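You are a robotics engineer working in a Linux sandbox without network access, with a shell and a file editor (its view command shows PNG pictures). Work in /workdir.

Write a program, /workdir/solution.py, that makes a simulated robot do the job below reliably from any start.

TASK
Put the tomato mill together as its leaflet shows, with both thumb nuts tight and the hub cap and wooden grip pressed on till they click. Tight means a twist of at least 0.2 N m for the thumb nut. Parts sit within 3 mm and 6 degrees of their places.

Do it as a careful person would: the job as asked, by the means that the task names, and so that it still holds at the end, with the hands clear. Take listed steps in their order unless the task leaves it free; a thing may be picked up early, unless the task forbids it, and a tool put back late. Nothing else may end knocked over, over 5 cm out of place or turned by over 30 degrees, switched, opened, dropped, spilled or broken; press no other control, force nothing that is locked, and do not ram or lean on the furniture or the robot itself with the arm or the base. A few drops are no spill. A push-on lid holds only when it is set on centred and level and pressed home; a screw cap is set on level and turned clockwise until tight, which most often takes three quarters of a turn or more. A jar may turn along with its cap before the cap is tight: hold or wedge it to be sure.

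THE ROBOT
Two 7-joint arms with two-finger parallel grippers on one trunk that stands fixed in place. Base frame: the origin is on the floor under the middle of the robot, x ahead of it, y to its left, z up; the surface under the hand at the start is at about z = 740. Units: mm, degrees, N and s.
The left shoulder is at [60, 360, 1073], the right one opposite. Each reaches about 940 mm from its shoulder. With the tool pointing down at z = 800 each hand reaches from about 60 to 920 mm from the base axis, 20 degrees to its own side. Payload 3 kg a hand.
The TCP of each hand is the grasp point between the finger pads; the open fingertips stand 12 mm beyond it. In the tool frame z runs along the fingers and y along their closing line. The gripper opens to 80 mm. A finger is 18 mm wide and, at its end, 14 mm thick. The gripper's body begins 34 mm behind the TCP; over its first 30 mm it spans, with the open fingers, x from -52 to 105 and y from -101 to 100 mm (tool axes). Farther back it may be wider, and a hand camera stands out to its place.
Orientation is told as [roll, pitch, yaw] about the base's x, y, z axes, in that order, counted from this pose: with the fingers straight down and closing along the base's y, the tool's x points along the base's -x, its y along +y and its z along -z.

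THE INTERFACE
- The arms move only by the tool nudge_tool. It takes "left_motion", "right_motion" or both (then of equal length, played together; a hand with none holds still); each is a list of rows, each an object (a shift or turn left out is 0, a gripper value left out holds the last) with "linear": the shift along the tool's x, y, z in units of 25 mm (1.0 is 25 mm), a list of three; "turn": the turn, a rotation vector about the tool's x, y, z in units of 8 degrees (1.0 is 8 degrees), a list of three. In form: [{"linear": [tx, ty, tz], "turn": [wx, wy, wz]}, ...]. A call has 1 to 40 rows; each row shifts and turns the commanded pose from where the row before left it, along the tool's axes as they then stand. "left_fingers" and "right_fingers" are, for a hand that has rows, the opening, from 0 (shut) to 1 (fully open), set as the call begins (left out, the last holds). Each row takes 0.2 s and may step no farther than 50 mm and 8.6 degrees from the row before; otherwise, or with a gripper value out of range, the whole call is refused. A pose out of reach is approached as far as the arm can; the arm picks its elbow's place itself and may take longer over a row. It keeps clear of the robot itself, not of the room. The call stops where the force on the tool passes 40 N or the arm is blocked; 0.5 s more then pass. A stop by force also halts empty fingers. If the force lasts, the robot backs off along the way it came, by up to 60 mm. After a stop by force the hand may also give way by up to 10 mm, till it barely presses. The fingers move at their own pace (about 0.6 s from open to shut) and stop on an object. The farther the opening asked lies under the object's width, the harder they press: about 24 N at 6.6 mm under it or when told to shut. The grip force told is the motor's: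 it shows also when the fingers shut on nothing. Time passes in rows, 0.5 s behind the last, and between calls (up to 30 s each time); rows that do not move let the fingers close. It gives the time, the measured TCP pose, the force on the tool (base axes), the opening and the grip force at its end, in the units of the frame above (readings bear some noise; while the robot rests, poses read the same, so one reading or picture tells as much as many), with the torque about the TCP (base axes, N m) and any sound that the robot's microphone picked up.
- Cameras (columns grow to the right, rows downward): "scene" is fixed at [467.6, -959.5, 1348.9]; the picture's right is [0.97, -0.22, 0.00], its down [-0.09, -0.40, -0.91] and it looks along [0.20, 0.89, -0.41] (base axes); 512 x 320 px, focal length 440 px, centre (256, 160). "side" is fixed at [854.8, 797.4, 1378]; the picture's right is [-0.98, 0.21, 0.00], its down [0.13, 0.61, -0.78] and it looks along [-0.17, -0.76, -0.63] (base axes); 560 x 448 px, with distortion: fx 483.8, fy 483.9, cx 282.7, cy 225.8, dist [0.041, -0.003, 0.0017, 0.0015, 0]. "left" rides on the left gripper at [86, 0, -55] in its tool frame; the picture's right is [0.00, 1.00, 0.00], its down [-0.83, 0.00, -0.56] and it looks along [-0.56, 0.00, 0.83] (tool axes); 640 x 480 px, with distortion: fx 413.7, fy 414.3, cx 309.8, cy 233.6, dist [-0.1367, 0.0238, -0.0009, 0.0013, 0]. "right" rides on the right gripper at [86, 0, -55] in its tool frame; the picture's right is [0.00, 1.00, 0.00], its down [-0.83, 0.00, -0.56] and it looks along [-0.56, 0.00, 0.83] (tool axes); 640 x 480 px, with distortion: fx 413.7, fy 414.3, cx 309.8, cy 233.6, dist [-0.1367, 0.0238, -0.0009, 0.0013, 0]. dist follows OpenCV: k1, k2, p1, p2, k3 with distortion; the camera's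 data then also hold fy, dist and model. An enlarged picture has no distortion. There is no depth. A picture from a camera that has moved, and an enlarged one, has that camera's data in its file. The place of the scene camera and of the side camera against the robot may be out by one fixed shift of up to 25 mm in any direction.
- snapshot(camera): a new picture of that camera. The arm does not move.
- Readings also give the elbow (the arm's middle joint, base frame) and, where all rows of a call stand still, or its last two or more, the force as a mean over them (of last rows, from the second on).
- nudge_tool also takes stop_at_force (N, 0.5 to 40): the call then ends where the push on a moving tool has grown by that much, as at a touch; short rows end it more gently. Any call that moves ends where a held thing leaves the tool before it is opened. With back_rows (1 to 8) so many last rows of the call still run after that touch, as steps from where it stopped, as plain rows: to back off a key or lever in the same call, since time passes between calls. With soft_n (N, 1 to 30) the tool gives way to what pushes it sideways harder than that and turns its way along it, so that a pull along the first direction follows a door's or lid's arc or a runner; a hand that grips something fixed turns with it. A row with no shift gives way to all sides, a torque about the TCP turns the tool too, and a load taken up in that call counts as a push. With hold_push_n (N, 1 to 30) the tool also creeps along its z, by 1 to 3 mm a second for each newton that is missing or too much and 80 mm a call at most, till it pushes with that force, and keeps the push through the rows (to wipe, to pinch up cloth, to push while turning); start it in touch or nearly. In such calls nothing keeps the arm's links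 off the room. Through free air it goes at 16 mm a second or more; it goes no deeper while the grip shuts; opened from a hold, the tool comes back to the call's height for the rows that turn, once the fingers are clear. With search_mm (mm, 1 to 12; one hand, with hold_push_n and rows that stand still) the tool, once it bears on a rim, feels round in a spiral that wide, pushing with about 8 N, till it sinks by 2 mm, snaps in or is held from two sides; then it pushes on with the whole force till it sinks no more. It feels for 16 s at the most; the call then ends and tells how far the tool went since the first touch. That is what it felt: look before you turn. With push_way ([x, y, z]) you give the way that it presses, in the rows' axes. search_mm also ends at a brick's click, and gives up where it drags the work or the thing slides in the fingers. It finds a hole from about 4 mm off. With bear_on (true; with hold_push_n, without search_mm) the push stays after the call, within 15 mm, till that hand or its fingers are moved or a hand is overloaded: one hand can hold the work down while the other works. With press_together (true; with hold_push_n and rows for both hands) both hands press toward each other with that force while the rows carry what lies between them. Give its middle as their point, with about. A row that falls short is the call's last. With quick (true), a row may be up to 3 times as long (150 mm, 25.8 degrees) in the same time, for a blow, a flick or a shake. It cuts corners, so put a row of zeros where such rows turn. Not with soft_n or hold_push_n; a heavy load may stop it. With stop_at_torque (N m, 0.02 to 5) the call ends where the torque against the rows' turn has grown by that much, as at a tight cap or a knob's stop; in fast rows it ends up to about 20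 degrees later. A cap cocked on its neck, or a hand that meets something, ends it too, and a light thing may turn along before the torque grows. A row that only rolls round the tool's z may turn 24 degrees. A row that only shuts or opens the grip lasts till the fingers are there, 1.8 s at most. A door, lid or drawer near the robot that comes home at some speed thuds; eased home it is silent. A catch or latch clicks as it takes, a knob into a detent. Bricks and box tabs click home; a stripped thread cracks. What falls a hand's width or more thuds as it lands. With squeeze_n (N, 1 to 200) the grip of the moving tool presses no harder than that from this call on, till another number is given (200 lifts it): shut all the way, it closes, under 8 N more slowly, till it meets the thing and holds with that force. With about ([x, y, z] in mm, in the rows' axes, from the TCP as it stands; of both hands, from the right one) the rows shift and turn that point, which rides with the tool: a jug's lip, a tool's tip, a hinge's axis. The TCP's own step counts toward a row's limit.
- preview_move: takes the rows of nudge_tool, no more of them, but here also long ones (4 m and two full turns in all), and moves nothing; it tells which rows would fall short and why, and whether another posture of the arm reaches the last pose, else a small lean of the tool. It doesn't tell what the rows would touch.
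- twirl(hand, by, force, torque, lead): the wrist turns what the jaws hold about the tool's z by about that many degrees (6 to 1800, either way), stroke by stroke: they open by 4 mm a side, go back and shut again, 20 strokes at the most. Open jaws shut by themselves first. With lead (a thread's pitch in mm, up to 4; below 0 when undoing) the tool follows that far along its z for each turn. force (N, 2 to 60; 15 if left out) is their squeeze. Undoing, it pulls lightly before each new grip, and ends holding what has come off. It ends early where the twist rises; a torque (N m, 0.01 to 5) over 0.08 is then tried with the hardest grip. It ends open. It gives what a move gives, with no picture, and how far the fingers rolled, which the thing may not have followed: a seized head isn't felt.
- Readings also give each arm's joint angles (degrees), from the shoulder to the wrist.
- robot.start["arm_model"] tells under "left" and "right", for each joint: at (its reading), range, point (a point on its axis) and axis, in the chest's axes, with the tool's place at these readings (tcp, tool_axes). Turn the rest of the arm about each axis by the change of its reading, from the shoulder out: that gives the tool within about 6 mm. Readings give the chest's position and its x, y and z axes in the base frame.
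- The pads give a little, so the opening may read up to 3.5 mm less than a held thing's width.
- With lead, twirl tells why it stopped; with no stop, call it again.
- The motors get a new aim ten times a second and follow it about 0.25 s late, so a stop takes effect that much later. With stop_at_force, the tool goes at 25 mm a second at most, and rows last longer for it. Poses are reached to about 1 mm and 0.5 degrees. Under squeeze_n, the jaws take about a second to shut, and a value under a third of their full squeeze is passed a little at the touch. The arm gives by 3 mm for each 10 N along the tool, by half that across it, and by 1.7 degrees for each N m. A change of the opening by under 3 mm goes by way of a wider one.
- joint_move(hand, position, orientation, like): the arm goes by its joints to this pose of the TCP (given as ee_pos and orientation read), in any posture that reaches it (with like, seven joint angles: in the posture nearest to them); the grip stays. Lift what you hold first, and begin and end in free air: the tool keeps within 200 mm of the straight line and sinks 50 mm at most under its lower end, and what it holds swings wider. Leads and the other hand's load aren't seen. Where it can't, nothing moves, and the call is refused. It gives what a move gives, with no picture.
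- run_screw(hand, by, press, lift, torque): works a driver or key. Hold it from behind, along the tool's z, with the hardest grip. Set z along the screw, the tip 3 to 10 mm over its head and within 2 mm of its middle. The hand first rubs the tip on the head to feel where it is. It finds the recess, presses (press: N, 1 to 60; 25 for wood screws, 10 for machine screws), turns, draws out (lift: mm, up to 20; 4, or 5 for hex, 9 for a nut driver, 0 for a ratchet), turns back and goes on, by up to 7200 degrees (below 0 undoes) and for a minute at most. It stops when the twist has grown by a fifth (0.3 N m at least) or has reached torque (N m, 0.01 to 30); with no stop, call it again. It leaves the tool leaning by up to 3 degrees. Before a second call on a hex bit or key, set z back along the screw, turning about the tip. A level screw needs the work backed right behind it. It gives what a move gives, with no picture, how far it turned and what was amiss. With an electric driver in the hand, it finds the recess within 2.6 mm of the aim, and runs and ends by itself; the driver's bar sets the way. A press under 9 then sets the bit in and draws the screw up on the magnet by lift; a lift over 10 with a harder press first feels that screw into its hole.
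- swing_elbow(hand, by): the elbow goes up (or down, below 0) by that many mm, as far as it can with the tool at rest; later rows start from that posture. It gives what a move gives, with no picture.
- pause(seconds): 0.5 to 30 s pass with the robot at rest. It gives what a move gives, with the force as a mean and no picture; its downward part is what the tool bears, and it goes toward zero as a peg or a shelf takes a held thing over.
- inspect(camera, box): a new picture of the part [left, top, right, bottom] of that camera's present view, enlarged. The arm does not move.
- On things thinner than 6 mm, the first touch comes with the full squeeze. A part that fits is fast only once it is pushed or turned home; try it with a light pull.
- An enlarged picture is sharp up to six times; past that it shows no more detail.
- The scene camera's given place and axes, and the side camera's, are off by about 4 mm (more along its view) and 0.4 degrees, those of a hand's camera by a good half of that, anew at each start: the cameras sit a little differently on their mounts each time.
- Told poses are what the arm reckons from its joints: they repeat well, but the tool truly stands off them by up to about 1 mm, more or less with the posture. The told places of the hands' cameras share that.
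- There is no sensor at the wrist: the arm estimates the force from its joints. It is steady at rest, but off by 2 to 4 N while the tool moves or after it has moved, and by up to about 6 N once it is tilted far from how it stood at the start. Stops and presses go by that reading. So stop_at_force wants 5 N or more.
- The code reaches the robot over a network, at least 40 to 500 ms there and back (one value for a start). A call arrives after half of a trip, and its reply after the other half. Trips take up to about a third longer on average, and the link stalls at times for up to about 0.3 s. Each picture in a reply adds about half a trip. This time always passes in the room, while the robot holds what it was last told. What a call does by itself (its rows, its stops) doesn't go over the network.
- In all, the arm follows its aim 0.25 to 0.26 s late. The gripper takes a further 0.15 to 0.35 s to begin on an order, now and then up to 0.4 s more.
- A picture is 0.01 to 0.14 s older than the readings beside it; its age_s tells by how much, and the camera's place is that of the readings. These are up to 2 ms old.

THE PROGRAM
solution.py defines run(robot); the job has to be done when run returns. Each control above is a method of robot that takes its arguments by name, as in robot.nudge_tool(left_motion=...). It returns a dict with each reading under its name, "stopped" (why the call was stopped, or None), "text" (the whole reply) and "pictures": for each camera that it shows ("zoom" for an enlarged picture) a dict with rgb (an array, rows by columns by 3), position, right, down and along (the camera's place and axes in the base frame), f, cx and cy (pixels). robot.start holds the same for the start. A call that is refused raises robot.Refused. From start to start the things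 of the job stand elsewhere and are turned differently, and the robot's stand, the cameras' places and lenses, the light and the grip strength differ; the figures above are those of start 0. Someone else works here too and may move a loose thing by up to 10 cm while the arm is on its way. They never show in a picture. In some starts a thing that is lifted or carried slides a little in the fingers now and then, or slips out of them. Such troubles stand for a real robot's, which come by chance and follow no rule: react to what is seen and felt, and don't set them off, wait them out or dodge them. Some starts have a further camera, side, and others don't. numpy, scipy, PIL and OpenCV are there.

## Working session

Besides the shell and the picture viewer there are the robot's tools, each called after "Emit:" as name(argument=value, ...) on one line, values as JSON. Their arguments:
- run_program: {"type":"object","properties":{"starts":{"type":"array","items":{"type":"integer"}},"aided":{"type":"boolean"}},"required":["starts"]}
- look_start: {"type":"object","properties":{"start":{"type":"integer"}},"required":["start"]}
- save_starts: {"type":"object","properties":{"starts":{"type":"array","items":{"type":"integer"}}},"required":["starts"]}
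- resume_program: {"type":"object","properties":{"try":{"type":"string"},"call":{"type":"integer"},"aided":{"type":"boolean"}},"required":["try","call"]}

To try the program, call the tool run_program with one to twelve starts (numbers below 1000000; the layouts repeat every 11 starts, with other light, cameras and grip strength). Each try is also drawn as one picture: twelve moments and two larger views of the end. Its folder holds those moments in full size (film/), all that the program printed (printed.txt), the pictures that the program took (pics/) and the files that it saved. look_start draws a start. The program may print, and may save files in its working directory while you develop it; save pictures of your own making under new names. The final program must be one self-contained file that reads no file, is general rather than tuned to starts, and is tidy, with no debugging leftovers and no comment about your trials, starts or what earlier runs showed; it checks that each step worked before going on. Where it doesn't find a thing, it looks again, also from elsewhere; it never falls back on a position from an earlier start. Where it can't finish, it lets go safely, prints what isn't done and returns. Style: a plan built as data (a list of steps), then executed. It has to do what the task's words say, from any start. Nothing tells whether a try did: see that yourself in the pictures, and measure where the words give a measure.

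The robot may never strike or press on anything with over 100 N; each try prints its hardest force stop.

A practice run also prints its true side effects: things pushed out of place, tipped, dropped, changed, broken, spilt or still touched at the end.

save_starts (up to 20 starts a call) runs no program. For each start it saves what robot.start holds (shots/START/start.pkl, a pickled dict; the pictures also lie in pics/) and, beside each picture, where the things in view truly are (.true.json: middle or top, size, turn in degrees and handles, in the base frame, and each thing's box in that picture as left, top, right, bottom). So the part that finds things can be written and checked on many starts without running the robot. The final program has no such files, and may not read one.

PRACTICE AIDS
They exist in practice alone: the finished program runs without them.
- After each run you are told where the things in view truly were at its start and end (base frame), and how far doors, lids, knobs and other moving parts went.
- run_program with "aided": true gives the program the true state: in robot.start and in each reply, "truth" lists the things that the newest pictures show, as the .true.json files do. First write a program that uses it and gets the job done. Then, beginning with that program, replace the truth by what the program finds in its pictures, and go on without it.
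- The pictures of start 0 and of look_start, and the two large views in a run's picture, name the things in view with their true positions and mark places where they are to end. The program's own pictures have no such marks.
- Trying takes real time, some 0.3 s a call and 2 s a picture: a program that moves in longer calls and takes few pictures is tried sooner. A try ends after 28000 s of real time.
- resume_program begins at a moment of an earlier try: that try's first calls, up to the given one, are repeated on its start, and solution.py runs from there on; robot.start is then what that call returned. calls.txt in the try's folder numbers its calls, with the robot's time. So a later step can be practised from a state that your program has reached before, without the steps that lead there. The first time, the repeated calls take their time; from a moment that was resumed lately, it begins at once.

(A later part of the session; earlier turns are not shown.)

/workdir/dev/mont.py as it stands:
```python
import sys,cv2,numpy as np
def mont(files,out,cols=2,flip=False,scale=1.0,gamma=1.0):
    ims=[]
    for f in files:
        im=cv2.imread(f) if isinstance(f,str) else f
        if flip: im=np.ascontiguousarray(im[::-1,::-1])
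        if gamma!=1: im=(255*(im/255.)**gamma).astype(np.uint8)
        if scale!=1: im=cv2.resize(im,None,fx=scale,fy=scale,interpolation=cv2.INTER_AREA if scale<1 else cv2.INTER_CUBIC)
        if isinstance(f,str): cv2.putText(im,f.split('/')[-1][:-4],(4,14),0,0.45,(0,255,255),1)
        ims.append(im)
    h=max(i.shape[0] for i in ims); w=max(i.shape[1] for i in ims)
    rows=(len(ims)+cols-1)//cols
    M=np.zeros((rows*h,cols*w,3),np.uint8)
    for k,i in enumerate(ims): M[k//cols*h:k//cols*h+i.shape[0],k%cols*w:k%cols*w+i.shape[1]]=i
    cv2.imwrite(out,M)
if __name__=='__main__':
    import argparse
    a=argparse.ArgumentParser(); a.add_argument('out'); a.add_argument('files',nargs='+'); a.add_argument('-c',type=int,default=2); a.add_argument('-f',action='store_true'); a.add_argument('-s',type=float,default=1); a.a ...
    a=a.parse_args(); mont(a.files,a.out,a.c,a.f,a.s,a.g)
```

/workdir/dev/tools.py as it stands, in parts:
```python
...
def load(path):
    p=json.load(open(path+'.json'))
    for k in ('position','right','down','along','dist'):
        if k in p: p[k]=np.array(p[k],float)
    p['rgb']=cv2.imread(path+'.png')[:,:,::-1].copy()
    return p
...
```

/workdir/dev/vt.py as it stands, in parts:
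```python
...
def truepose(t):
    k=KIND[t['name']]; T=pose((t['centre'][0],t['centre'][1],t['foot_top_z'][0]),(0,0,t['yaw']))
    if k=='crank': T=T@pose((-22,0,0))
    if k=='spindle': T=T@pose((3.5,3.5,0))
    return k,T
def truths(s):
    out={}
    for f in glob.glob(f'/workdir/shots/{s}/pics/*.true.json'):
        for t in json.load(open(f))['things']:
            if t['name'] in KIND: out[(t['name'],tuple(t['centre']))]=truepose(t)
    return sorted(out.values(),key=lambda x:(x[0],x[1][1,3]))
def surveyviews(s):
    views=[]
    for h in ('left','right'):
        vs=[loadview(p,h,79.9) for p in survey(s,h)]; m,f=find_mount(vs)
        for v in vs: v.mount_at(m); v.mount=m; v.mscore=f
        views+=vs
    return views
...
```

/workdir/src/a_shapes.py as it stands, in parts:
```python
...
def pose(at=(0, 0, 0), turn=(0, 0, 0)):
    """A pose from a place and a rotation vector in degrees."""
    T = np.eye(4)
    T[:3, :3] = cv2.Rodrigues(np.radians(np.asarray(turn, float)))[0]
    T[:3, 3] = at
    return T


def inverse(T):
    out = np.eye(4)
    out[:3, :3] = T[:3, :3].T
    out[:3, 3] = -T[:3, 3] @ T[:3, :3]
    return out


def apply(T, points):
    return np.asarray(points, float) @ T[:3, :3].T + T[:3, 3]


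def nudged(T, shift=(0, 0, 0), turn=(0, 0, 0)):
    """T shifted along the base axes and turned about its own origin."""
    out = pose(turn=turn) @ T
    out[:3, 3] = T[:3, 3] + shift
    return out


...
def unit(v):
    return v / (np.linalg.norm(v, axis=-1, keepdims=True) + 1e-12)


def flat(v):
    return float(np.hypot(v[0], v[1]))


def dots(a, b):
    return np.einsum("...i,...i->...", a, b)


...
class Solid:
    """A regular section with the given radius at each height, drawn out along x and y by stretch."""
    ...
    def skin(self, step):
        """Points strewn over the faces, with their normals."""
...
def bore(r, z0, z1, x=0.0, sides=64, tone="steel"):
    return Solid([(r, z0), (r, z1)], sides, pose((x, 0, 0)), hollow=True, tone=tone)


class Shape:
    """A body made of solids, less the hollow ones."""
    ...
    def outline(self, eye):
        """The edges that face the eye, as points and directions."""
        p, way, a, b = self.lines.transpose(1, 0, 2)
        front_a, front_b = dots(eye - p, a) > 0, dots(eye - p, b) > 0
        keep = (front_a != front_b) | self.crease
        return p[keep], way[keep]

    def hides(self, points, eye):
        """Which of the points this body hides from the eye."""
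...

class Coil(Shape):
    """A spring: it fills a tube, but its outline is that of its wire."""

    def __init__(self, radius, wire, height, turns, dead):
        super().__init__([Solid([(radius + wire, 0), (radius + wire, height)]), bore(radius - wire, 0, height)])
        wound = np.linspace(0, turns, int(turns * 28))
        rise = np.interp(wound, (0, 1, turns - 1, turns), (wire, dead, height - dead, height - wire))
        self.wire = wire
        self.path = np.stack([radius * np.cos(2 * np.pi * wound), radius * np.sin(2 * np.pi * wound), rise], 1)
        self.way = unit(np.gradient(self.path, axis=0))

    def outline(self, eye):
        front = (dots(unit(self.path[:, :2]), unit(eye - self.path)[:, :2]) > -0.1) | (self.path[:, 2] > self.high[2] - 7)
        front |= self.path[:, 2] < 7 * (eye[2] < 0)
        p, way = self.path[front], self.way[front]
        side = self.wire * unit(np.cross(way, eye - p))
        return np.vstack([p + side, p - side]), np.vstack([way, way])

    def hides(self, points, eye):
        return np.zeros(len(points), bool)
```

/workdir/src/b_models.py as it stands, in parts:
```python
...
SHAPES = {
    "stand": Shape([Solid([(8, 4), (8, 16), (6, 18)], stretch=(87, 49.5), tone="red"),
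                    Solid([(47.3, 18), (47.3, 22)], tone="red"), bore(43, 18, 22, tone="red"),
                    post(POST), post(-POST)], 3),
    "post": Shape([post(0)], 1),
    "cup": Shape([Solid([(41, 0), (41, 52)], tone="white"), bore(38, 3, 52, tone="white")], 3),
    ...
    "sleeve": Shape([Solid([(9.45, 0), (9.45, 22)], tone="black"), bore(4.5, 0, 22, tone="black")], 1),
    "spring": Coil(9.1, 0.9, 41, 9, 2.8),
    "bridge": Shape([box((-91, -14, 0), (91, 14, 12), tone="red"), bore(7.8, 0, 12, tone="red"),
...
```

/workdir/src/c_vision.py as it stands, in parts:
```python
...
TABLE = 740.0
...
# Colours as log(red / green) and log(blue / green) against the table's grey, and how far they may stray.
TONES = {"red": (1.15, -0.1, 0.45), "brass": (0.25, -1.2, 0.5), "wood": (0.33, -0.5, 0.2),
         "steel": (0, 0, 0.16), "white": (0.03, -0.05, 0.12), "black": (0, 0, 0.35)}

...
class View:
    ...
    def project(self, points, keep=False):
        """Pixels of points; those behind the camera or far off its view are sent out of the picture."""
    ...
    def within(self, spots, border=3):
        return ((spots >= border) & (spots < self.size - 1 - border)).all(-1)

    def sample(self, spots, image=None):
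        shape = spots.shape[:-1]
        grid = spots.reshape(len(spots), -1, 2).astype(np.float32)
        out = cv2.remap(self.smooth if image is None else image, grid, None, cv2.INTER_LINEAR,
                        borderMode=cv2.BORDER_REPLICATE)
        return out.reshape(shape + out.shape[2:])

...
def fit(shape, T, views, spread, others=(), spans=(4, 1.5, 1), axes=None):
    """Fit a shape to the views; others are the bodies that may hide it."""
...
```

```bash
cd /workdir; python3 - <<'E'
s=open('src/a_shapes.py').read()
a=s.index('\n\nclass Coil(Shape):')
open('src/a_shapes.py','w').write(s[:a].rstrip('\n')+'\n')
s=open('src/b_models.py').read()
s=s.replace('Coil(9.1, 0.9, 41, 9, 2.8)','Shape([Solid([(10.2, 0.7), (10.2, 40.3)]), bore(8.3, 0, 41)], 1)')
open('src/b_models.py','w').write(s)
E
cat > src/d_search.py <<'E'


# ---------------------------------------------------------------- searching the table


class Sweep:
    """The edges and tones of several views, laid out on level planes over a patch of the table."""

    def __init__(self, views, low, high, cell):
        self.views, self.cell, self.low = views, cell, np.array(low, float)
        self.knots = np.ceil((np.array(high) - low) / (8 * cell)).astype(int)
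        self.shape = tuple(8 * self.knots)
        self.cache = {}

    def places(self, cells):
        return self.low + (np.asarray(cells) + 0.5) * self.cell

    def warps(self, z):
        """For each view, the pixels of the plane's cells and whether it shows them."""
        if ("warps", z) not in self.cache:
            knots = self.places(8 * np.moveaxis(np.indices(self.knots), 0, -1) + 3.5)
            points = np.dstack([knots, np.full(self.knots, TABLE + z)])
            warps = []
            for view in self.views:
                spots = cv2.resize(view.project(points).astype(np.float32), self.shape[::-1])
                shown = cv2.remap(view.free, spots, None, cv2.INTER_NEAREST)
                shown[:4], shown[-4:], shown[:, :4], shown[:, -4:] = 0, 0, 0, 0
                warps.append((view, spots, cv2.erode(shown, None).astype(np.float32)))
            self.cache["warps", z] = [w for w in warps if w[2].any()]
        return self.cache["warps", z]

    def layer(self, what, z):
        """A tone's match, or the edges as complex numbers of twice their angle, averaged over the views."""
        z = 3 * round(z / 3)
        if (what, z) not in self.cache:
            total, count = np.zeros(self.shape, np.complex64 if what == "edges" else np.float32), 1e-3
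            for view, spots, shown in self.warps(z):
                colours = view.sample(spots)
                if what == "edges":
                    level = np.log(colours + 25)
                    gx, gy = (cv2.Sobel(level, -1, i, 1 - i, scale=1 / 8) for i in (0, 1))
                    xx, xy, yy = dots(gx, gx), dots(gx, gy), dots(gy, gy)
                    total += shown * (xx - yy + 2j * xy) / (xx + yy + 0.003)
                else:
                    total += shown * view.tone(colours, what)
                count = count + shown
            self.cache[what, z] = total / count
        return self.cache[what, z]

    def add(self, score, layer, offset, factor):
        (i, j), (n, m) = np.round(offset[:2] / self.cell).astype(int), self.shape
        part = layer[max(i, 0):max(n + min(i, 0), 0), max(j, 0):max(m + min(j, 0), 0)]
        score[max(-i, 0):max(-i, 0) + len(part), max(-j, 0):max(-j, 0) + part.shape[1]] += (part * factor).real

    def guesses(self, shape, rest, period, count):
        """The likeliest poses of a shape that lies as in rest, turned by up to period about the vertical."""
        eye = apply(inverse(rest), (0.1, 0.2, 1e4))
        points, ways = shape.outline(eye)
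        keep = ~shape.hides(points, eye) & (np.abs(ways @ rest[2, :3]) < 0.8) & (points @ rest[2, :3] < 60)
        keep = np.flatnonzero(keep)[::keep.sum() // 70 + 1]
        points, ways = apply(rest, points[keep]), unit((ways[keep] @ rest[:3, :3].T)[:, :2])
        top = np.flatnonzero((shape.normals @ rest[2, :3] > 0.3) & ~shape.hides(shape.skin, eye))
        top = top[::len(top) // 25 + 1]
        best, angles = np.full(self.shape, -1, np.float32), np.zeros(self.shape)
        step = np.degrees(1.5 * self.cell / np.linalg.norm(points[:, :2], axis=1).max())
        for angle in np.linspace(0, period, int(period / step) + 1, endpoint=False):
            T = pose((0, 0, -TABLE), (0, 0, angle))
            score = np.zeros(self.shape, np.float32)
            for point, way in zip(apply(T, points), (ways @ (1, 1j)) * np.exp(1j * np.radians(angle))):
                self.add(score, self.layer("edges", point[2]), point, complex(-way.conjugate() ** 2 / len(points)))
            for point, tone in zip(apply(T @ rest, shape.skin[top]), shape.tones[top]):
                self.add(score, self.layer(tone, point[2]), point, 0.4 / len(top))
            angles[score > best] = angle
            best = np.maximum(best, score)
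        tops = np.argwhere(best == ndimage.maximum_filter(best, int(14 / self.cell)))
        tops = tops[np.argsort(-best[tuple(tops.T)])[:count]]
        return [(float(best[i, j]), pose((*self.places((i, j)), 0), (0, 0, angles[i, j])) @ rest) for i, j in tops]


def table_grey(view):
    """The table's colour in a view of it."""
    points = np.array([(x, y, TABLE) for x in range(560, 900, 12) for y in range(-300, 420, 12)])
    spots = view.project(points)
    return np.median(view.sample(spots[view.within(spots)]), 0)
E
cat >> dev/vt.py <<'E'
def sviews(s):
    vs=surveyviews(s)
    for pair in (vs[:2],vs[2:]):
        g=np.mean([table_grey(v) for v in pair],0)
        for v in pair: v.grey=g
    return vs
E
sed -i 's/T=T@pose((3.5,3.5,0))/T=T@pose((3.3,1.9,0))/' dev/vt.py
cat > dev/v8.py <<'E'
exec(open('/workdir/dev/vt.py').read())
PER=dict(stand=180,bridge=180,bowl=180,cup=0,sieve=0,spindle=120,crank=360,grip=0,nut=0,sleeve=0,cap=0,spring=0)
print(SHAPES['spindle'].middle,SHAPES['spindle'].high-SHAPES['spindle'].low)
for s in map(int,sys.argv[1:]):
    views=sviews(s); TT=truths(s); t0=time.time()
    sw={c:Sweep(views,(490,-320),(990,500),c) for c in (1.5,3)}
    print('start',s)
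    for k,per in PER.items():
        t=time.time(); sh=SHAPES[k]; g=sw[3 if sh.radius>70 else 1.5].guesses(sh,pose((0,0,TABLE)),per,4); t1=time.time()-t; o=[]
        for sc,T in g:
            r=fit(sh,T,views,(3,3,.5,.3,.3,5 if per else 0),spans=(5,2,1.2))
            d=min(flat(r.pose[:3,3]-U[:3,3]) for kk,U in TT if kk==k)
            o.append('%s %.2f e%.2f c%.2f'%('T%.1f'%d if d<8 else ' -  ',sc,r.edges,r.colour))
        print('  %-8s %.1fs'%(k,t1),' | '.join(o))
    print(time.time()-t0)
E
python3 dev/v8.py 0 5
```

```text
[-3.15      -2.8548578 51.       ] [ 70.24542709  66.2902844  102.        ]
start 0
  stand    0.8s T0.5 1.03 e0.53 c0.80 |  -   0.60 e0.26 c0.74 |  -   0.60 e0.23 c0.71 |  -   0.57 e0.21 c0.67
  bridge   0.7s T0.2 1.02 e0.70 c0.67 |  -   0.81 e0.50 c0.56 |  -   0.73 e0.36 c0.80 |  -   0.73 e0.36 c0.81
  bowl     0.7s T0.2 0.92 e0.56 c0.94 |  -   0.70 e0.23 c0.93 |  -   0.68 e0.22 c0.93 |  -   0.68 e0.23 c0.93
  cup      0.2s T0.9 1.06 e0.73 c0.76 |  -   0.42 e0.30 c0.45 |  -   0.41 e0.27 c0.60 |  -   0.41 e0.28 c0.44
  sieve    0.1s  -   0.85 e0.46 c0.96 | T0.7 0.77 e0.49 c0.94 |  -   0.76 e0.39 c0.96 |  -   0.68 e0.31 c0.92
  spindle  2.1s T0.7 0.75 e0.62 c0.95 |  -   0.47 e0.30 c0.96 |  -   0.46 e0.19 c0.83 |  -   0.43 e0.19 c0.75
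  crank    5.0s T1.2 0.93 e0.57 c0.94 |  -   0.72 e0.32 c0.59 |  -   0.71 e0.34 c0.94 |  -   0.71 e0.32 c0.56
  grip     0.3s T0.7 0.85 e0.74 c0.65 |  -   0.39 e0.43 c0.02 |  -   0.39 e0.24 c0.01 |  -   0.38 e0.24 c0.01
  nut      0.1s T0.3 1.02 e0.66 c0.68 | T0.6 0.95 e0.69 c0.69 |  -   0.54 e0.35 c0.04 |  -   0.51 e0.29 c0.04
  sleeve   0.1s T0.3 1.01 e0.68 c0.95 | T0.4 0.96 e0.67 c0.93 |  -   0.59 e0.30 c0.60 |  -   0.58 e0.35 c0.98
  cap      0.1s T1.0 0.90 e0.75 c0.49 |  -   0.71 e0.30 c0.59 |  -   0.69 e0.32 c0.79 |  -   0.63 e0.40 c0.03
  spring   0.1s  -   0.80 e0.28 c0.94 |  -   0.76 e0.35 c0.95 |  -   0.64 e0.36 c0.69 |  -   0.62 e0.30 c0.96
12.535555839538574
start 5
  stand    1.4s T1.5 1.04 e0.55 c0.81 |  -   0.63 e0.23 c0.73 |  -   0.61 e0.23 c0.80 |  -   0.59 e0.29 c0.76
  bridge   0.6s T1.0 0.95 e0.82 c0.57 |  -   0.74 e0.36 c0.79 |  -   0.74 e0.36 c0.78 |  -   0.65 e0.58 c0.49
  bowl     0.7s T1.7 0.90 e0.57 c0.86 | T2.6 0.70 e0.39 c0.86 |  -   0.68 e0.28 c0.92 |  -   0.67 e0.26 c0.92
  cup      0.3s T1.6 0.97 e0.72 c0.71 |  -   0.49 e0.30 c0.60 |  -   0.39 e0.25 c0.50 |  -   0.36 e0.23 c0.52
  sieve    0.1s T0.4 0.84 e0.59 c0.84 |  -   0.80 e0.43 c0.94 |  -   0.70 e0.30 c0.95 |  -   0.69 e0.40 c0.92
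  spindle  1.9s T0.7 0.69 e0.62 c0.89 |  -   0.50 e0.21 c0.89 |  -   0.49 e0.27 c0.92 |  -   0.49 e0.26 c0.92
  crank    5.1s T1.4 0.94 e0.56 c0.87 |  -   0.79 e0.31 c0.87 |  -   0.72 e0.34 c0.82 |  -   0.72 e0.33 c0.57
  grip     0.2s T1.6 0.81 e0.75 c0.53 |  -   0.47 e0.37 c0.15 |  -   0.40 e0.30 c0.13 |  -   0.35 e0.25 c0.02
  nut      0.1s T1.3 1.05 e0.70 c0.71 | T1.2 0.96 e0.72 c0.61 |  -   0.46 e0.30 c0.05 |  -   0.45 e0.30 c0.04
  sleeve   0.1s T1.7 1.00 e0.75 c0.94 | T1.6 0.95 e0.75 c0.94 |  -   0.63 e0.29 c0.54 |  -   0.58 e0.29 c0.47
  cap      0.1s T0.8 0.84 e0.71 c0.46 |  -   0.68 e0.33 c0.50 |  -   0.66 e0.47 c0.03 |  -   0.65 e0.36 c0.74
  spring   0.1s  -   0.74 e0.37 c0.87 | T1.0 0.68 e0.65 c0.82 |  -   0.66 e0.26 c0.88 |  -   0.63 e0.46 c0.08
12.890993356704712
```

```bash
cd /workdir; python3 - <<'E'
s=open('src/d_search.py').read()
a=s.index('    def layer(self, what, z):'); b=s.index('def table_grey')
s=s[:a]+'''    def layer(self, what, z):
        """A tone's match, or a part of the edges' structure tensor, averaged over the views."""
        z = 3 * round(z / 3)
        if (what, z) not in self.cache:
            names = (what,) if what in TONES and what != "wire" else ("straight", "slant", "wire")
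            totals, count = np.zeros((len(names), *self.shape), np.float32), 1e-3
            for view, spots, shown in self.warps(z):
                colours = view.sample(spots)
                if len(names) == 1:
                    totals += shown * view.tone(colours, what)
                else:
                    gx, gy = (cv2.Sobel(np.log(colours + 25), -1, i, 1 - i, scale=1 / 8) for i in (0, 1))
                    xx, xy, yy = dots(gx, gx), dots(gx, gy), dots(gy, gy)
                    totals += np.array([xx - yy, 2 * xy, xx + yy]) * (shown / (xx + yy + 0.003))
                count = count + shown
            self.cache.update({(name, z): total / count for name, total in zip(names, totals)})
        return self.cache[what, z]

    def add(self, score, what, point, factor):
        """Add to each cell's score what the layer shows at this offset from it."""
        (i, j), (n, m) = np.round(point[:2] / self.cell).astype(int), self.shape
        part = self.layer(what, point[2])[max(i, 0):max(n + min(i, 0), 0), max(j, 0):max(m + min(j, 0), 0)]
        score[max(-i, 0):max(-i, 0) + len(part), max(-j, 0):max(-j, 0) + part.shape[1]] += part * float(factor)

    def cover(self, points):
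        """The cells within the points' hull, seen from above."""
        cells = np.round((points[:, :2] - self.low) / self.cell - 0.5).astype(np.int32)
        return cv2.fillConvexPoly(np.zeros(self.shape, np.uint8), cv2.convexHull(cells[:, ::-1].copy()), 1) > 0

    def guesses(self, shape, rest, period, others, count):
        """The likeliest poses of a shape that lies as in rest, turned by up to period about the vertical."""
        rest = nudged(rest, -apply(rest, shape.middle) * (1, 1, 0))
        eye = apply(inverse(rest), (0.1, 0.2, 1e4))
        points, ways = shape.outline(eye)
        keep = ~shape.hides(points, eye) & (np.abs(ways @ rest[2, :3]) < 0.8) & (points @ rest[2, :3] < 60)
        keep = np.flatnonzero(keep)[::keep.sum() // 60 + 1]
        points, ways = apply(rest, points[keep]), np.angle((ways[keep] @ rest[:3, :3].T) @ (1, 1j, 0))
        skin = np.flatnonzero(shape.skin @ rest[2, :3] < 60)
        skin = skin[::len(skin) // 25 + 1]
        best, angles = np.full(self.shape, -1, np.float32), np.zeros(self.shape)
        step = np.degrees(2 * self.cell / np.linalg.norm(points[:, :2], axis=1).max())
        for angle in np.linspace(0, period, int(period / step) + 1, endpoint=False):
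            T = pose((0, 0, -TABLE), (0, 0, angle))
            score = np.zeros(self.shape, np.float32)
            for point, twice in zip(apply(T, points), 2 * (ways + np.radians(angle))):
                self.add(score, "straight", point, -np.cos(twice) / len(points))
                self.add(score, "slant", point, -np.sin(twice) / len(points))
            for point, tone in zip(apply(T @ rest, shape.skin[skin]), shape.tones[skin]):
                self.add(score, tone, point, 0.5 / len(skin))
            angles[score > best] = angle
            best = np.maximum(best, score)
        for other, T in others:
            best[self.cover(apply(T, other.cloud))] = -1
        tops = np.argwhere((best == ndimage.maximum_filter(best, int(14 / self.cell))) & (best > 0.3))
        tops = tops[np.argsort(-best[tuple(tops.T)])[:count]]
        return [(float(best[i, j]), pose((*self.places((i, j)), 0), (0, 0, angles[i, j])) @ rest) for i, j in tops]


'''+s[b:]
open('src/d_search.py','w').write(s)
s=open('src/b_models.py').read()
s=s.replace('Shape([Solid([(10.2, 0.7), (10.2, 40.3)]), bore(8.3, 0, 41)], 1)','Shape([Solid([(10.2, 0.7), (10.2, 40.3)], tone="wire"), bore(8.3, 0, 41, tone="wire")], 1)')
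open('src/b_models.py','w').write(s)
s=open('src/c_vision.py').read()
s=s.replace('"steel": (0, 0, 0.16), "white"','"steel": (0, 0, 0.16), "wire": (0, 0, 0.16), "white"').replace('"red": (1.15, -0.1, 0.45)','"red": (1.25, -0.05, 0.55)')
open('src/c_vision.py','w').write(s)
E
sed -i 's/T=T@pose((3.3,1.9,0))/T=T@pose((3.2,2.9,0))/' dev/vt.py
cat > dev/v8.py <<'E'
exec(open('/workdir/dev/vt.py').read())
PER=dict(stand=180,bridge=180,bowl=180,cup=0,spindle=120,sieve=0,crank=360,grip=0,nut=0,sleeve=0,cap=0,spring=0)
R={k:[] for k in PER}
for s in map(int,sys.argv[1:]):
    views=sviews(s); TT=truths(s); t0=time.time()
    sw={c:Sweep(views,(490,-320),(990,500),c) for c in (1.5,3)}; found=[]
    for k,per in PER.items():
        sh=SHAPES[k]; g=sw[3 if sh.radius>70 else 1.5].guesses(sh,pose((0,0,TABLE)),per,found,6); o=[]
        for sc,T in g:
            r=fit(sh,T,views,(3,3,.5,.3,.3,5 if per else 0),found,spans=(5,2,1.2))
            d=min(flat(r.pose[:3,3]-U[:3,3]) for kk,U in TT if kk==k)
            o.append((d,sc,r.edges,r.colour,r,s))
        R[k]+=o
        o.sort(key=lambda x:-x[2]*min(1,x[3]/0.4))
        for x in o[:2 if k in('nut','sleeve') else 1]:
            found.append((sh,x[4].pose))
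            if x[0]>2.5: print('start',s,k,'off',np.round(x[:4],2))
    print(s,round(time.time()-t0,1),end='; ',flush=True)
print()
for k,o in R.items():
    a=np.array([x[:4] for x in o]); t=a[a[:,0]<3]; f=a[a[:,0]>12]; f=f[np.argsort(-f[:,2]*np.minimum(1,f[:,3]/.4))[:3]]
    print('%-8s n=%d dmax %.1f | true min'%(k,len(t),t[:,0].max()),t[:,1:].min(0).round(2),'med',np.median(t[:,1:],0).round(2),'| false',*f[:,1:].round(2))
E
python3 dev/v8.py 0 1 2 3 4 5 > v/o1.txt & python3 dev/v8.py 6 7 8 9 10 13 > v/o2.txt; wait; cat v/o1.txt v/o2.txt
```

```text
0 13.4; 1 13.8; start 2 grip off [2.92 0.85 0.63 0.56]
2 12.3; start 3 bowl off [2.73 1.   0.43 0.92]
start 3 sieve off [2.8  0.92 0.52 0.96]
start 3 grip off [3.01 0.89 0.71 0.61]
start 3 nut off [2.59 1.01 0.72 0.65]
start 3 sleeve off [2.8  1.04 0.72 0.96]
start 3 sleeve off [2.93 1.09 0.67 0.96]
3 12.1; 4 12.8; 5 11.9; 
stand    n=6 dmax 1.9 | true min [1.02 0.51 0.77] med [1.05 0.52 0.79] | false [0.59 0.32 0.73] [0.6  0.32 0.7 ] [0.58 0.32 0.71]
bridge   n=6 dmax 2.3 | true min [1.02 0.66 0.55] med [1.04 0.72 0.59] | false [0.81 0.64 0.53] [0.83 0.6  0.53] [0.83 0.6  0.53]
bowl     n=6 dmax 2.7 | true min [1.   0.43 0.86] med [1.02 0.54 0.9 ] | false [0.77 0.27 0.92] [0.78 0.27 0.93] [0.76 0.26 0.92]
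cup      n=6 dmax 2.5 | true min [0.98 0.57 0.63] med [1.06 0.7  0.73] | false [0.44 0.4  0.43] [0.43 0.35 0.48] [0.45 0.33 0.58]
spindle  n=6 dmax 2.3 | true min [0.77 0.54 0.89] med [0.8  0.59 0.92] | false [0.52 0.34 0.92] [0.54 0.33 0.92] [0.55 0.32 0.95]
sieve    n=6 dmax 2.8 | true min [0.87 0.5  0.88] med [0.91 0.56 0.92] | false [0.66 0.42 0.91] [0.66 0.35 0.92] [0.66 0.31 0.94]
crank    n=6 dmax 1.8 | true min [0.96 0.5  0.87] med [1.03 0.56 0.92] | false [0.79 0.4  0.97] [0.76 0.39 0.96] [0.8  0.34 0.81]
grip     n=5 dmax 2.9 | true min [0.85 0.63 0.53] med [0.86 0.74 0.57] | false [0.41 0.36 0.33] [0.37 0.29 0.41] [0.37 0.27 0.4 ]
nut      n=12 dmax 2.6 | true min [0.97 0.61 0.61] med [1.04 0.68 0.67] | false [0.33 0.29 0.16] [0.31 0.26 0.14] [0.38 0.25 0.14]
sleeve   n=12 dmax 2.9 | true min [1.01 0.62 0.93] med [1.07 0.69 0.95] | false [0.68 0.38 0.98] [0.64 0.36 0.97] [0.64 0.36 0.96]
cap      n=6 dmax 2.2 | true min [0.83 0.6  0.45] med [0.89 0.72 0.49] | false [0.4  0.58 0.2 ] [0.43 0.37 0.21] [0.4  0.41 0.09]
spring   n=6 dmax 2.3 | true min [0.67 0.54 0.82] med [0.7  0.56 0.91] | false [0.59 0.31 0.49] [0.6 0.3 0.5] [0.61 0.29 0.61]
6 13.2; 7 14.8; start 8 sieve off [4.43 0.85 0.52 0.87]
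start 8 grip off [2.68 0.84 0.73 0.54]
start 8 nut off [2.55 0.97 0.7  0.63]
start 8 cap off [3.27 0.88 0.71 0.45]
start 8 spring off [3.49 0.72 0.6  0.79]
8 11.9; 9 12.9; start 10 stand off [3.13 1.03 0.51 0.77]
start 10 spindle off [4.   0.82 0.59 0.93]
start 10 sieve off [4.55 0.89 0.48 0.9 ]
start 10 crank off [3.21 1.08 0.56 0.91]
start 10 spring off [3.87 0.72 0.53 0.9 ]
10 12.3; 13 11.9; 
stand    n=5 dmax 2.2 | true min [1.01 0.49 0.74] med [1.04 0.54 0.79] | false [0.62 0.32 0.72] [0.59 0.32 0.72] [0.63 0.31 0.71]
bridge   n=6 dmax 2.3 | true min [0.99 0.65 0.58] med [1.03 0.71 0.59] | false [0.8  0.63 0.51] [0.74 0.59 0.49] [0.83 0.55 0.58]
bowl     n=6 dmax 2.5 | true min [0.96 0.44 0.82] med [1.   0.56 0.89] | false [0.65 0.28 0.87] [0.66 0.27 0.84] [0.72 0.27 0.91]
cup      n=6 dmax 1.9 | true min [0.97 0.65 0.57] med [1.07 0.67 0.67] | false [0.41 0.42 0.47] [0.44 0.36 0.39] [0.45 0.32 0.43]
spindle  n=5 dmax 2.0 | true min [0.77 0.56 0.9 ] med [0.8  0.6  0.91] | false [0.55 0.35 0.61] [0.61 0.35 0.91] [0.54 0.33 0.92]
sieve    n=4 dmax 1.8 | true min [0.8  0.49 0.91] med [0.88 0.53 0.93] | false [0.64 0.32 0.9 ] [0.65 0.3  0.93] [0.66 0.29 0.91]
crank    n=5 dmax 2.0 | true min [0.96 0.52 0.77] med [0.97 0.54 0.89] | false [0.81 0.44 0.95] [0.83 0.41 0.92] [0.81 0.39 0.9 ]
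grip     n=6 dmax 2.7 | true min [0.81 0.68 0.54] med [0.84 0.72 0.58] | false [0.42 0.3  0.36] [0.42 0.35 0.3 ] [0.42 0.31 0.32]
nut      n=12 dmax 2.5 | true min [0.97 0.62 0.57] med [1.05 0.66 0.7 ] | false [0.38 0.31 0.14] [0.31 0.28 0.14] [0.37 0.29 0.12]
sleeve   n=12 dmax 2.2 | true min [1.   0.62 0.94] med [1.07 0.71 0.95] | false [0.63 0.38 0.97] [0.67 0.38 0.97] [0.64 0.37 0.93]
cap      n=5 dmax 2.1 | true min [0.9  0.68 0.45] med [0.93 0.74 0.49] | false [0.38 0.41 0.51] [0.43 0.38 0.37] [0.39 0.39 0.09]
spring   n=4 dmax 1.5 | true min [0.61 0.48 0.88] med [0.72 0.6  0.92] | false [0.61 0.38 0.63] [0.59 0.34 0.71] [0.58 0.31 0.64]
```

```bash
cd /workdir; cat > dev/v9.py <<'E'
exec(open('/workdir/dev/vt.py').read())
for s in range(20):
    st=pickle.load(open(f'shots/{s}/start.pkl','rb')); c=np.array(st['chest position']); A=np.array(st['chest axes'])
    sh={h:c+np.array(st['arm_model'][h]['point'][1])@A for h in ('left','right')}
    o=[]
    for k,T in truths(s):
        dl,dr=flat(T[:3,3]-sh['left']),flat(T[:3,3]-sh['right'])
        if dl>740 and k!='stand': o.append('%s L%d R%d'%(k,dl,dr))
    print(s,sh['right'].round(),' | '.join(o))
print(st['arm_model']['right']['range'][6],st['arm_model']['right']['axis'][6])
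E
python3 dev/v9.py
```

```text
0 [  60. -360. 1073.] bowl L800 R1057 | cap L841 R687 | grip L961 R842 | sieve L909 R879 | spindle L836 R764 | spring L888 R759
1 [  60. -360. 1073.] bowl L779 R1047 | crank L744 R700 | grip L967 R847 | sieve L936 R879 | spindle L825 R766 | spring L909 R757
2 [  60. -360. 1073.] bowl L788 R1046 | cap L787 R671 | crank L748 R724 | grip L971 R833 | sieve L930 R882 | spindle L835 R781 | spring L904 R784
3 [  60. -360. 1073.] bowl L825 R1088 | cap L858 R707 | grip L991 R853 | sieve L921 R866 | spindle L838 R754 | spring L782 R763
4 [  60. -360. 1073.] bowl L811 R1075 | cap L791 R629 | grip L967 R845 | sieve L911 R859 | spindle L835 R755 | spring L918 R774
5 [  60. -360. 1073.] bowl L817 R1078 | grip L879 R759 | sieve L946 R876 | spindle L837 R775 | spring L818 R658
6 [  60. -360. 1073.] bowl L783 R1053 | cap L843 R671 | grip L962 R832 | sieve L915 R864 | spindle L824 R771 | spring L898 R770
7 [  60. -360. 1073.] bowl L786 R1053 | grip L946 R815 | sieve L927 R875 | spindle L834 R757 | spring L897 R747
8 [  60. -360. 1073.] bowl L787 R1046 | cap L872 R718 | grip L955 R822 | sieve L927 R877 | spindle L848 R780 | spring L811 R663
9 [  60. -360. 1073.] bowl L827 R1086 | cap L848 R683 | grip L977 R846 | sieve L919 R869 | spindle L817 R757 | spring L902 R754
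10 [  60. -360. 1073.] bowl L794 R1060 | grip L920 R787 | sieve L921 R864 | spindle L841 R765 | spring L998 R860
11 [  60. -360. 1073.] bowl L800 R1057 | cap L841 R687 | grip L961 R842 | sieve L909 R879 | spindle L836 R764 | spring L888 R759
12 [  60. -360. 1073.] bowl L779 R1047 | crank L744 R700 | grip L967 R847 | sieve L936 R879 | spindle L825 R766 | spring L909 R757
13 [  60. -360. 1073.] bowl L788 R1046 | cap L787 R671 | crank L748 R724 | grip L971 R833 | sieve L930 R882 | spindle L835 R781 | spring L904 R784
14 [  60. -360. 1073.] bowl L824 R1088 | cap L858 R707 | grip L991 R853 | sieve L920 R866 | spindle L838 R754 | spring L782 R763
15 [  60. -360. 1073.] bowl L811 R1075 | cap L791 R629 | grip L967 R845 | sieve L911 R859 | spindle L835 R755 | spring L918 R774
16 [  60. -360. 1073.] bowl L817 R1078 | grip L879 R759 | sieve L946 R876 | spindle L837 R775 | spring L818 R658
17 [  60. -360. 1073.] bowl L783 R1053 | cap L843 R671 | grip L962 R833 | sieve L915 R864 | spindle L824 R772 | spring L898 R770
18 [  60. -360. 1073.] bowl L786 R1053 | grip L946 R815 | sieve L927 R875 | spindle L834 R757 | spring L897 R747
19 [  60. -360. 1073.] bowl L787 R1046 | cap L872 R718 | grip L955 R822 | sieve L927 R877 | spindle L848 R780 | spring L811 R663
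[-209.0, 119.0] [-0.0002, -0.0001, -1.0]
```

```bash
cd /workdir; ls src; cat src/d_search.py | head -40; python3 - <<'E'
import pickle
s=pickle.load(open('shots/0/start.pkl','rb'))
for h in ('left','right'): print(s['arm_model'][h]['at'],s['arm_model'][h]['range'],s['arm_model'][h]['axis'][6])
E
cut -c1-420 runs/016_start0/printed.txt | grep -A2 -E "twirl|press 10" | head -24
```

```text
a_shapes.py
b_models.py
c_vision.py
d_search.py


# ---------------------------------------------------------------- searching the table


class Sweep:
    """The edges and tones of several views, laid out on level planes over a patch of the table."""

    def __init__(self, views, low, high, cell):
        self.views, self.cell, self.low = views, cell, np.array(low, float)
        self.knots = np.ceil((np.array(high) - low) / (8 * cell)).astype(int)
        self.shape = tuple(8 * self.knots)
        self.cache = {}

    def places(self, cells):
        return self.low + (np.asarray(cells) + 0.5) * self.cell

    def warps(self, z):
        """For each view, the pixels of the plane's cells and whether it shows them."""
        if ("warps", z) not in self.cache:
            knots = self.places(8 * np.moveaxis(np.indices(self.knots), 0, -1) + 3.5)
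            points = np.dstack([knots, np.full(self.knots, TABLE + z)])
            warps = []
            for view in self.views:
                spots = cv2.resize(view.project(points).astype(np.float32), self.shape[::-1])
                shown = cv2.remap(view.free, spots, None, cv2.INTER_NEAREST)
                shown[:4], shown[-4:], shown[:, :4], shown[:, -4:] = 0, 0, 0, 0
                warps.append((view, spots, cv2.erode(shown, None).astype(np.float32)))
            self.cache["warps", z] = [w for w in warps if w[2].any()]
        return self.cache["warps", z]

    def layer(self, what, z):
        """A tone's match, or a part of the edges' structure tensor, averaged over the views."""
        z = 3 * round(z / 3)
        if (what, z) not in self.cache:
            names = (what,) if what in TONES and what != "wire" else ("straight", "slant", "wire")
            totals, count = np.zeros((len(names), *self.shape), np.float32), 1e-3
            for view, spots, shown in self.warps(z):
                colours = view.sample(spots)
                if len(names) == 1:
[12.74, -0.36, 5.17, 122.46, 0.06, 57.93, 17.9] [[-164.0, 164.0], [-99.0, 99.0], [-164.0, 164.0], [6.0, 174.0], [-164.0, 164.0], [-33.0, 179.0], [-209.0, 119.0]] [0.0006, 0.0001, 1.0]
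[13.7, -1.33, 5.9, 125.83, 0.16, 55.51, 19.53] [[-164.0, 164.0], [-99.0, 99.0], [-164.0, 164.0], [6.0, 174.0], [-164.0, 164.0], [-33.0, 179.0], [-209.0, 119.0]] [-0.0002, -0.0001, -1.0]
twirl 87 [816.9, 196.9, 921.2] [-0.7, 0.2, 149.6] [-2.1, -0.5, 0.5] [0.03, -0.36, 0.0] 41.6  []
    ['fingers rolled: 1110.0', 'strokes: 7']
  TRUE [('thumb nut', [817.0, 197.0, 913.0], -65.0, 0, [906.0, 920.0]), ('thumb nut', [709.0, 14.0, 747.0], -19.0, 0, [740.0, 754.0])]
twirl 150 [816.5, 197.4, 918.3] [-0.2, 0.5, 149.2] [-1.3, 1.0, 0.8] [-0.04, -0.29, -0.04] 41.2  []
    ['fingers rolled: 900.0', 'strokes: 6']
  TRUE [('thumb nut', [817.0, 197.0, 909.0], 113.0, 0, [902.0, 916.0]), ('thumb nut', [709.0, 14.0, 747.0], -19.0, 0, [740.0, 754.0])]
--
press 10 [686.3, -99.7, 785.1] [0.2, 0.1, 90.0] [0.6, -1.3, 0.1] [-0.02, 0.05, 0.04] 23.9 stopped in row 6 (right hand): the force on the tool changed by as much as was asked; the  []
    ["right joints allow a turn about the tool's z of: [210.0, -170.0]", "stopped in row 6 (right hand): the force on the tool changed by as much as was asked; the commanded pose now lies on the row's line, as far along as the tool got"]
STOP [686.7, -98.8, 783.4] [-0.2, -0.1, 90.0] [-0.5, -1.6, -0.5] [0.14, -0.17, 0.09] 23.9 stopped in row 9 (right hand): the force on the tool changed by as much as was asked; the  []
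--
press 10 [772.1, -78.5, 849.8] [0.0, 0.0, -59.6] [0.1, -1.9, -1.5] [0.01, -0.07, -0.01] 20.0 stopped in row 6 (right hand): the force on the tool changed by as much as was asked; the  [('heard', 'snap')]
    ["right joints allow a turn about the tool's z of: [40.0, -310.0]", 'heard: snap', "stopped in row 6 (right hand): the force on the tool changed by as much as was asked; the commanded pose now lies on the row's line, as far along as the tool got"]
STOP [772.5, -78.3, 849.5] [0.1, 0.0, -59.6] [0.5, -2.1, 1.7] [0.34, -0.06, 0.04] 20.0 stopped in row 10 (right hand): the force on the tool changed by as much as was asked; the []
```

```bash
cd /workdir; for r in 009 010 011 012; do echo == $r; sed -n '/^def run/,$p' runs/${r}_start0/solution.py | head -16 | cut -c1-330; done; head -12 runs/012_start0/printed.txt | cut -c1-250; cat runs/005_start0/solution.py | grep -n preview | cut -c1-250
```

```text
== 009
def run(robot):
    a=Arm(robot) if 'left_ee_pos' in robot.start else None
    L='left'
    def show(r,tag):
        a.last=r; print(tag,r['left_ee_pos'],r['left_orientation'],r['left_force'],r['left_torque'],r['left_width'],r['time_s'],'|',r['stopped'])
    print([k for k in robot.start])
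    if a is None:
        r=robot.pause(seconds=0.5); robot.start=r; a=Arm(robot)
    R=a.cmd[L][1]
    down=(R.T@np.array([0,0,-1.])).tolist()
    r=robot.nudge_tool(left_motion=[{}]*10,hold_push_n=8,search_mm=3,push_way=down); show(r,'search'); print(r['text'][:900])
    truth(robot,'mill bowl'); robot.snapshot(camera='right')
    r=robot.nudge_tool(left_motion=[{}]*15,hold_push_n=8,push_way=down); show(r,'push'); print(r['text'][:900])
    truth(robot,'mill bowl'); robot.snapshot(camera='right')
== 010
def run(robot):
    a=Arm(robot); L='left'
    a.go('right',[660,-60,880],lean(50,45,50))
    p=robot.snapshot(camera='right')['pictures']['right']
    zoom(robot,'right',p,[765.6,57,900],50)
    zoom(robot,'right',p,[765.6,57,865],50)
    p=robot.snapshot(camera='left')['pictures']['left']
    zoom(robot,'left',p,[765.6,57,900],50)
    zoom(robot,'left',p,[768.4,213,900],50)
== 011
def run(robot):
    a=Arm(robot); L='left'
    p,R=a.cmd[L]; R=lean(89.4,24,-0.6)
    p=p+[0,0,3]
    for d in ([0,0,0],[1,0,0],[2,0,0],[3,0,0],[4,0,0],[0,0,0],[-1,0,0],[-2,0,0],[-3,0,0],[-4,0,0],[0,0,0],[0,2,0],[0,3,0],[0,4,0],[0,0,0],[0,-2,0],[0,-3,0],[0,-4,0],[0,0,0]):
        path(a,L,[(p+d,R)]*3)
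    p=p-[0,0,6]
    path(a,L,[(p,R)]*3)
    for rad in (1.0,1.5,2.0):
        path(a,L,[(p+rad*u(t),R) for t in range(0,360,30)]+[(p,R)]*2)
    truth(robot,'mill bowl')
    a.go(L,p-[0,0,15],R,step=1.5,stop_at_force=6)
    p=a.cmd[L][0]
    for d in ([0,0,0],[1,0,0],[2,0,0],[3,0,0],[0,0,0],[-1,0,0],[-2,0,0],[-3,0,0],[0,0,0],[0,2,0],[0,3,0],[0,0,0],[0,-2,0],[0,-3,0],[0,0,0]):
        path(a,L,[(p+d,R)]*3)
    a.go(L,at(p,855),R,step=1.5,stop_at_force=6)
== 012
def run(robot):
    a=Arm(robot); L='left'; Rr='right'
    grip(a,L,0.35); R=a.cmd[L][1]; a.go(L,a.cmd[L][0]-30*R[:,2],R,step=10); a.go(L,at(a.cmd[L][0],1020),R); a.go(L,[550,330,1020],lean(0,0,0))
    T=tell(robot,'mill bowl')
    a.go(Rr,[600,-130,1000],lean(0,0,0))
    pick(a,Rr,[772,-76.5,814],lean(7,0,0),40); put(a,Rr,[575,10,814],lean(0,0,0),40,860)
    a.go(Rr,[650,-150,1000],lean(100,0,0)); a.go(Rr,[700,-150,950],lean(194,25,14))
    pick(a,Rr,[876,-149,767],lean(194,25,14),50,900); put(a,Rr,[560,-225,767],lean(194,25,14),50,850)
    R=lean(201,38,21); 
    pick(a,Rr,np.array([878,-37,757.])-4*R[:,2],R,36,900); R=lean(190,38,10); put(a,Rr,np.array([640,-150,757.])-4*R[:,2],R,36,830)
    a.go(Rr,[550,-300,1000],lean(100,0,0)); a.go(Rr,[500,-350,1000],lean(0,0,0))
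    T=tell(robot,'sieve disc','paddle spindle','wooden grip')
    s=T['sieve disc'][0]['centre']
    pick(a,L,at(s,760),lean(-45,0,0),36); 
    c=[766.5,135]; R=lean(-45,0,0)
    a.go(L,at(a.cmd[L][0],960),R,step=25); a.go(L,at(c,960),R,step=25); a.go(L,at(c,900),R,step=15); shot(a,L,at(c,870),150)
grip [707.5, 135.6, 864.7] [-23.8, 0.2, 89.4] [-1.1, 0.7, 1.4] [0.04, -0.15, -0.11] 28.3  []
  TRUE [('mill bowl', [766.0, 135.0, 843.0], -91.0, 0, [818.0, 868.0])]
grip [772.1, -76.5, 814.1] [0.1, 0.0, 6.9] [0.3, -2.1, -0.9] [0.03, 0.02, -0.06] 13.7  []
STOP [574.7, 10.4, 814.1] [0.0, 0.2, -0.1] [-1.2, -1.7, 0.2] [-0.04, 0.11, 0.16] 13.7 stopped in row 6 (right hand): the force on the tool changed by as much as was asked; the  []
grip [574.6, 10.5, 814.1] [0.0, 0.2, -0.1] [-2.1, -1.2, -0.6] [-0.07, -0.14, 0.04] 39.8  []
grip [876.6, -149.8, 766.8] [-0.1, 25.0, -166.1] [0.3, -2.0, -0.9] [-0.2, -0.11, 0.37] 23.8  []
STOP [562.1, -224.7, 767.0] [-0.1, 25.0, -166.1] [1.2, -1.1, 0.2] [-0.13, 0.15, 0.23] 23.8 stopped in row 6 (right hand): the force on the tool changed by as much as was asked; the  []
grip [561.7, -224.6, 767.0] [-0.1, 25.0, -166.1] [1.0, -0.9, -2.6] [-0.08, -0.23, 0.19] 49.9  []
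grip [876.0, -38.4, 760.0] [0.0, 38.0, -159.2] [-0.1, -2.8, -0.4] [0.11, -0.01, 0.26] 11.0  []
STOP [637.2, -149.1, 760.2] [0.1, 38.1, -170.1] [0.8, -2.0, -1.1] [0.09, -0.04, 0.34] 11.0 stopped in row 6 (right hand): the force on the tool changed by as much as was asked; the  []
grip [637.1, -150.1, 760.2] [0.1, 38.1, -170.1] [-0.2, -3.1, -1.9] [0.19, -0.09, 0.33] 36.0  []
  TRUE [('sieve disc', [639.0, -149.0, 750.0], -96.0, 0, [740.0, 761.0])]
46:        r=robot.preview_move(left_motion=a.rows('left',P,rot(o))); print(r['text']); print(r.keys())
48:        r=robot.preview_move(right_motion=a.rows('right',P,rot(o))); print(r['text'])
```

```bash
cd /workdir; sed -n '/^def run/,$p' runs/007_start0/solution.py | cut -c1-300 | head -24; grep -n -i -E "STOP|TRU" runs/007_start0/printed.txt | cut -c1-260 | head
```

```text
def run(robot):
    a=Arm(robot); L='left'
    T={t['name']:t for t in robot.start['truth']}
    def go(p,R,f=None,**k): return a.go(L,p,R,f,**k)
    def grip(f,R=None):
        a.last=robot.nudge_tool(left_motion=[{},{}],left_fingers=f); print('grip',a.last['left_width'],a.last['left_force'],a.last['left_ee_pos'])
    def snap(): robot.snapshot(camera=L)
    b=T['bridge bar']; R=lean(b['yaw'],0,0)
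    go(at(b['centre'],960),R,0.6); go(at(b['centre'],800),R); snap(); go(at(b['centre'],754),R,step=10); grip(0)
    go(at(b['centre'],800),R,step=15); snap(); R=lean(-90,0,0); go([575,330,800],R,step=25); go([575,330,760],R,step=15)
    go([575,330,750],R,step=1.5,stop_at_force=6); grip(0.6); go([575,330,960],R)
    s=T['mill stand']; g=at(s['centre'],0)-45.1*u(-18); R=lean(72,0,0)
    go(at(g,960),R,0.25); go(at(g,790),R,step=20); snap(); go(at(g,762),R,step=1.5,stop_at_force=6)
    z=a.last['left_ee_pos'][2]+0.7
    go(at(g,z),R); grip(0); 
    for k in range(1,7): go(at(g,z)-10*k*u(-18),R,step=4)
    g=g-60*u(-18); grip(0.25); go(at(g,960),R,step=20)
    s=truth(robot,'mill stand')[0]
    c=T['catch cup']; R=lean(90,0,0); g=at(c['centre'],0)-39.5*u(0)
    go(at(g,960),R,0.35); go(at(g,820),R); snap(); go(at(g,790),R,step=10); grip(0); go(at(g,830),R,step=10); snap(); truth(robot,'catch cup')
    go(at(g,860),R,step=20)
    g=at(s['centre'],0)-39.5*u(s['yaw']+90); R=lean(s['yaw']+180,0,0)
    go(at(g,980),R) if False else None
    go(at(g-70*u(0),860)+60*u(90),R,step=25); go(at(g-70*u(0),860),R,step=25); go(at(g,860),R,step=15); go(at(g,820),R,step=10); snap()
8:left -> [575 330 750] | at [575.7, 330.4, 756.7] [0.4, -0.2, -89.8] stopped in row 6 (left hand): the force on the tool changed by as much as was asked; the commanded pose now lies on the row's line, as far along as the tool got F [-2.3, -0.2, 1.3] w 27.9 t 
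13:left -> [776.1 132.9 762. ] | at [774.6, 131.6, 770.2] [0.6, 0.0, 71.7] stopped in row 14 (left hand): the force on the tool changed by as much as was asked; the commanded pose now lies on the row's line, as far along as the tool got F [-1.7, 0.6, 1.5] w 20
24:TRUTH [('mill stand', [767.0, 135.0, 828.0], -91.0, 0, [740.0, 916.0])]
30:TRUTH [('catch cup', [704.0, 332.0, 806.0], -92.0, 0, [780.0, 832.0])]
36:left -> [727.5 135.7 800. ] | at [727.4, 135.9, 807.2] [-0.2, 0.1, 88.9] stopped in row 12 (left hand): the force on the tool changed by as much as was asked; the commanded pose now lies on the row's line, as far along as the tool got F [-2.3, 0.4, 1.5] w 3
38:TRUTH [('catch cup', [766.0, 135.0, 784.0], -93.0, 0, [758.0, 810.0])]
44:TRUTH [('mill bowl', [859.0, 332.0, 765.0], -90.0, 0, [740.0, 790.0])]
46:TRUTH [('mill bowl', [859.0, 331.0, 794.0], -90.0, 1, [768.0, 820.0])]
50:TRUTH [('mill bowl', [766.0, 134.0, 908.0], -91.0, 1, [882.0, 934.0])]
51:TRUTH [('mill stand', [767.0, 135.0, 828.0], -91.0, 0, [740.0, 916.0])]
```

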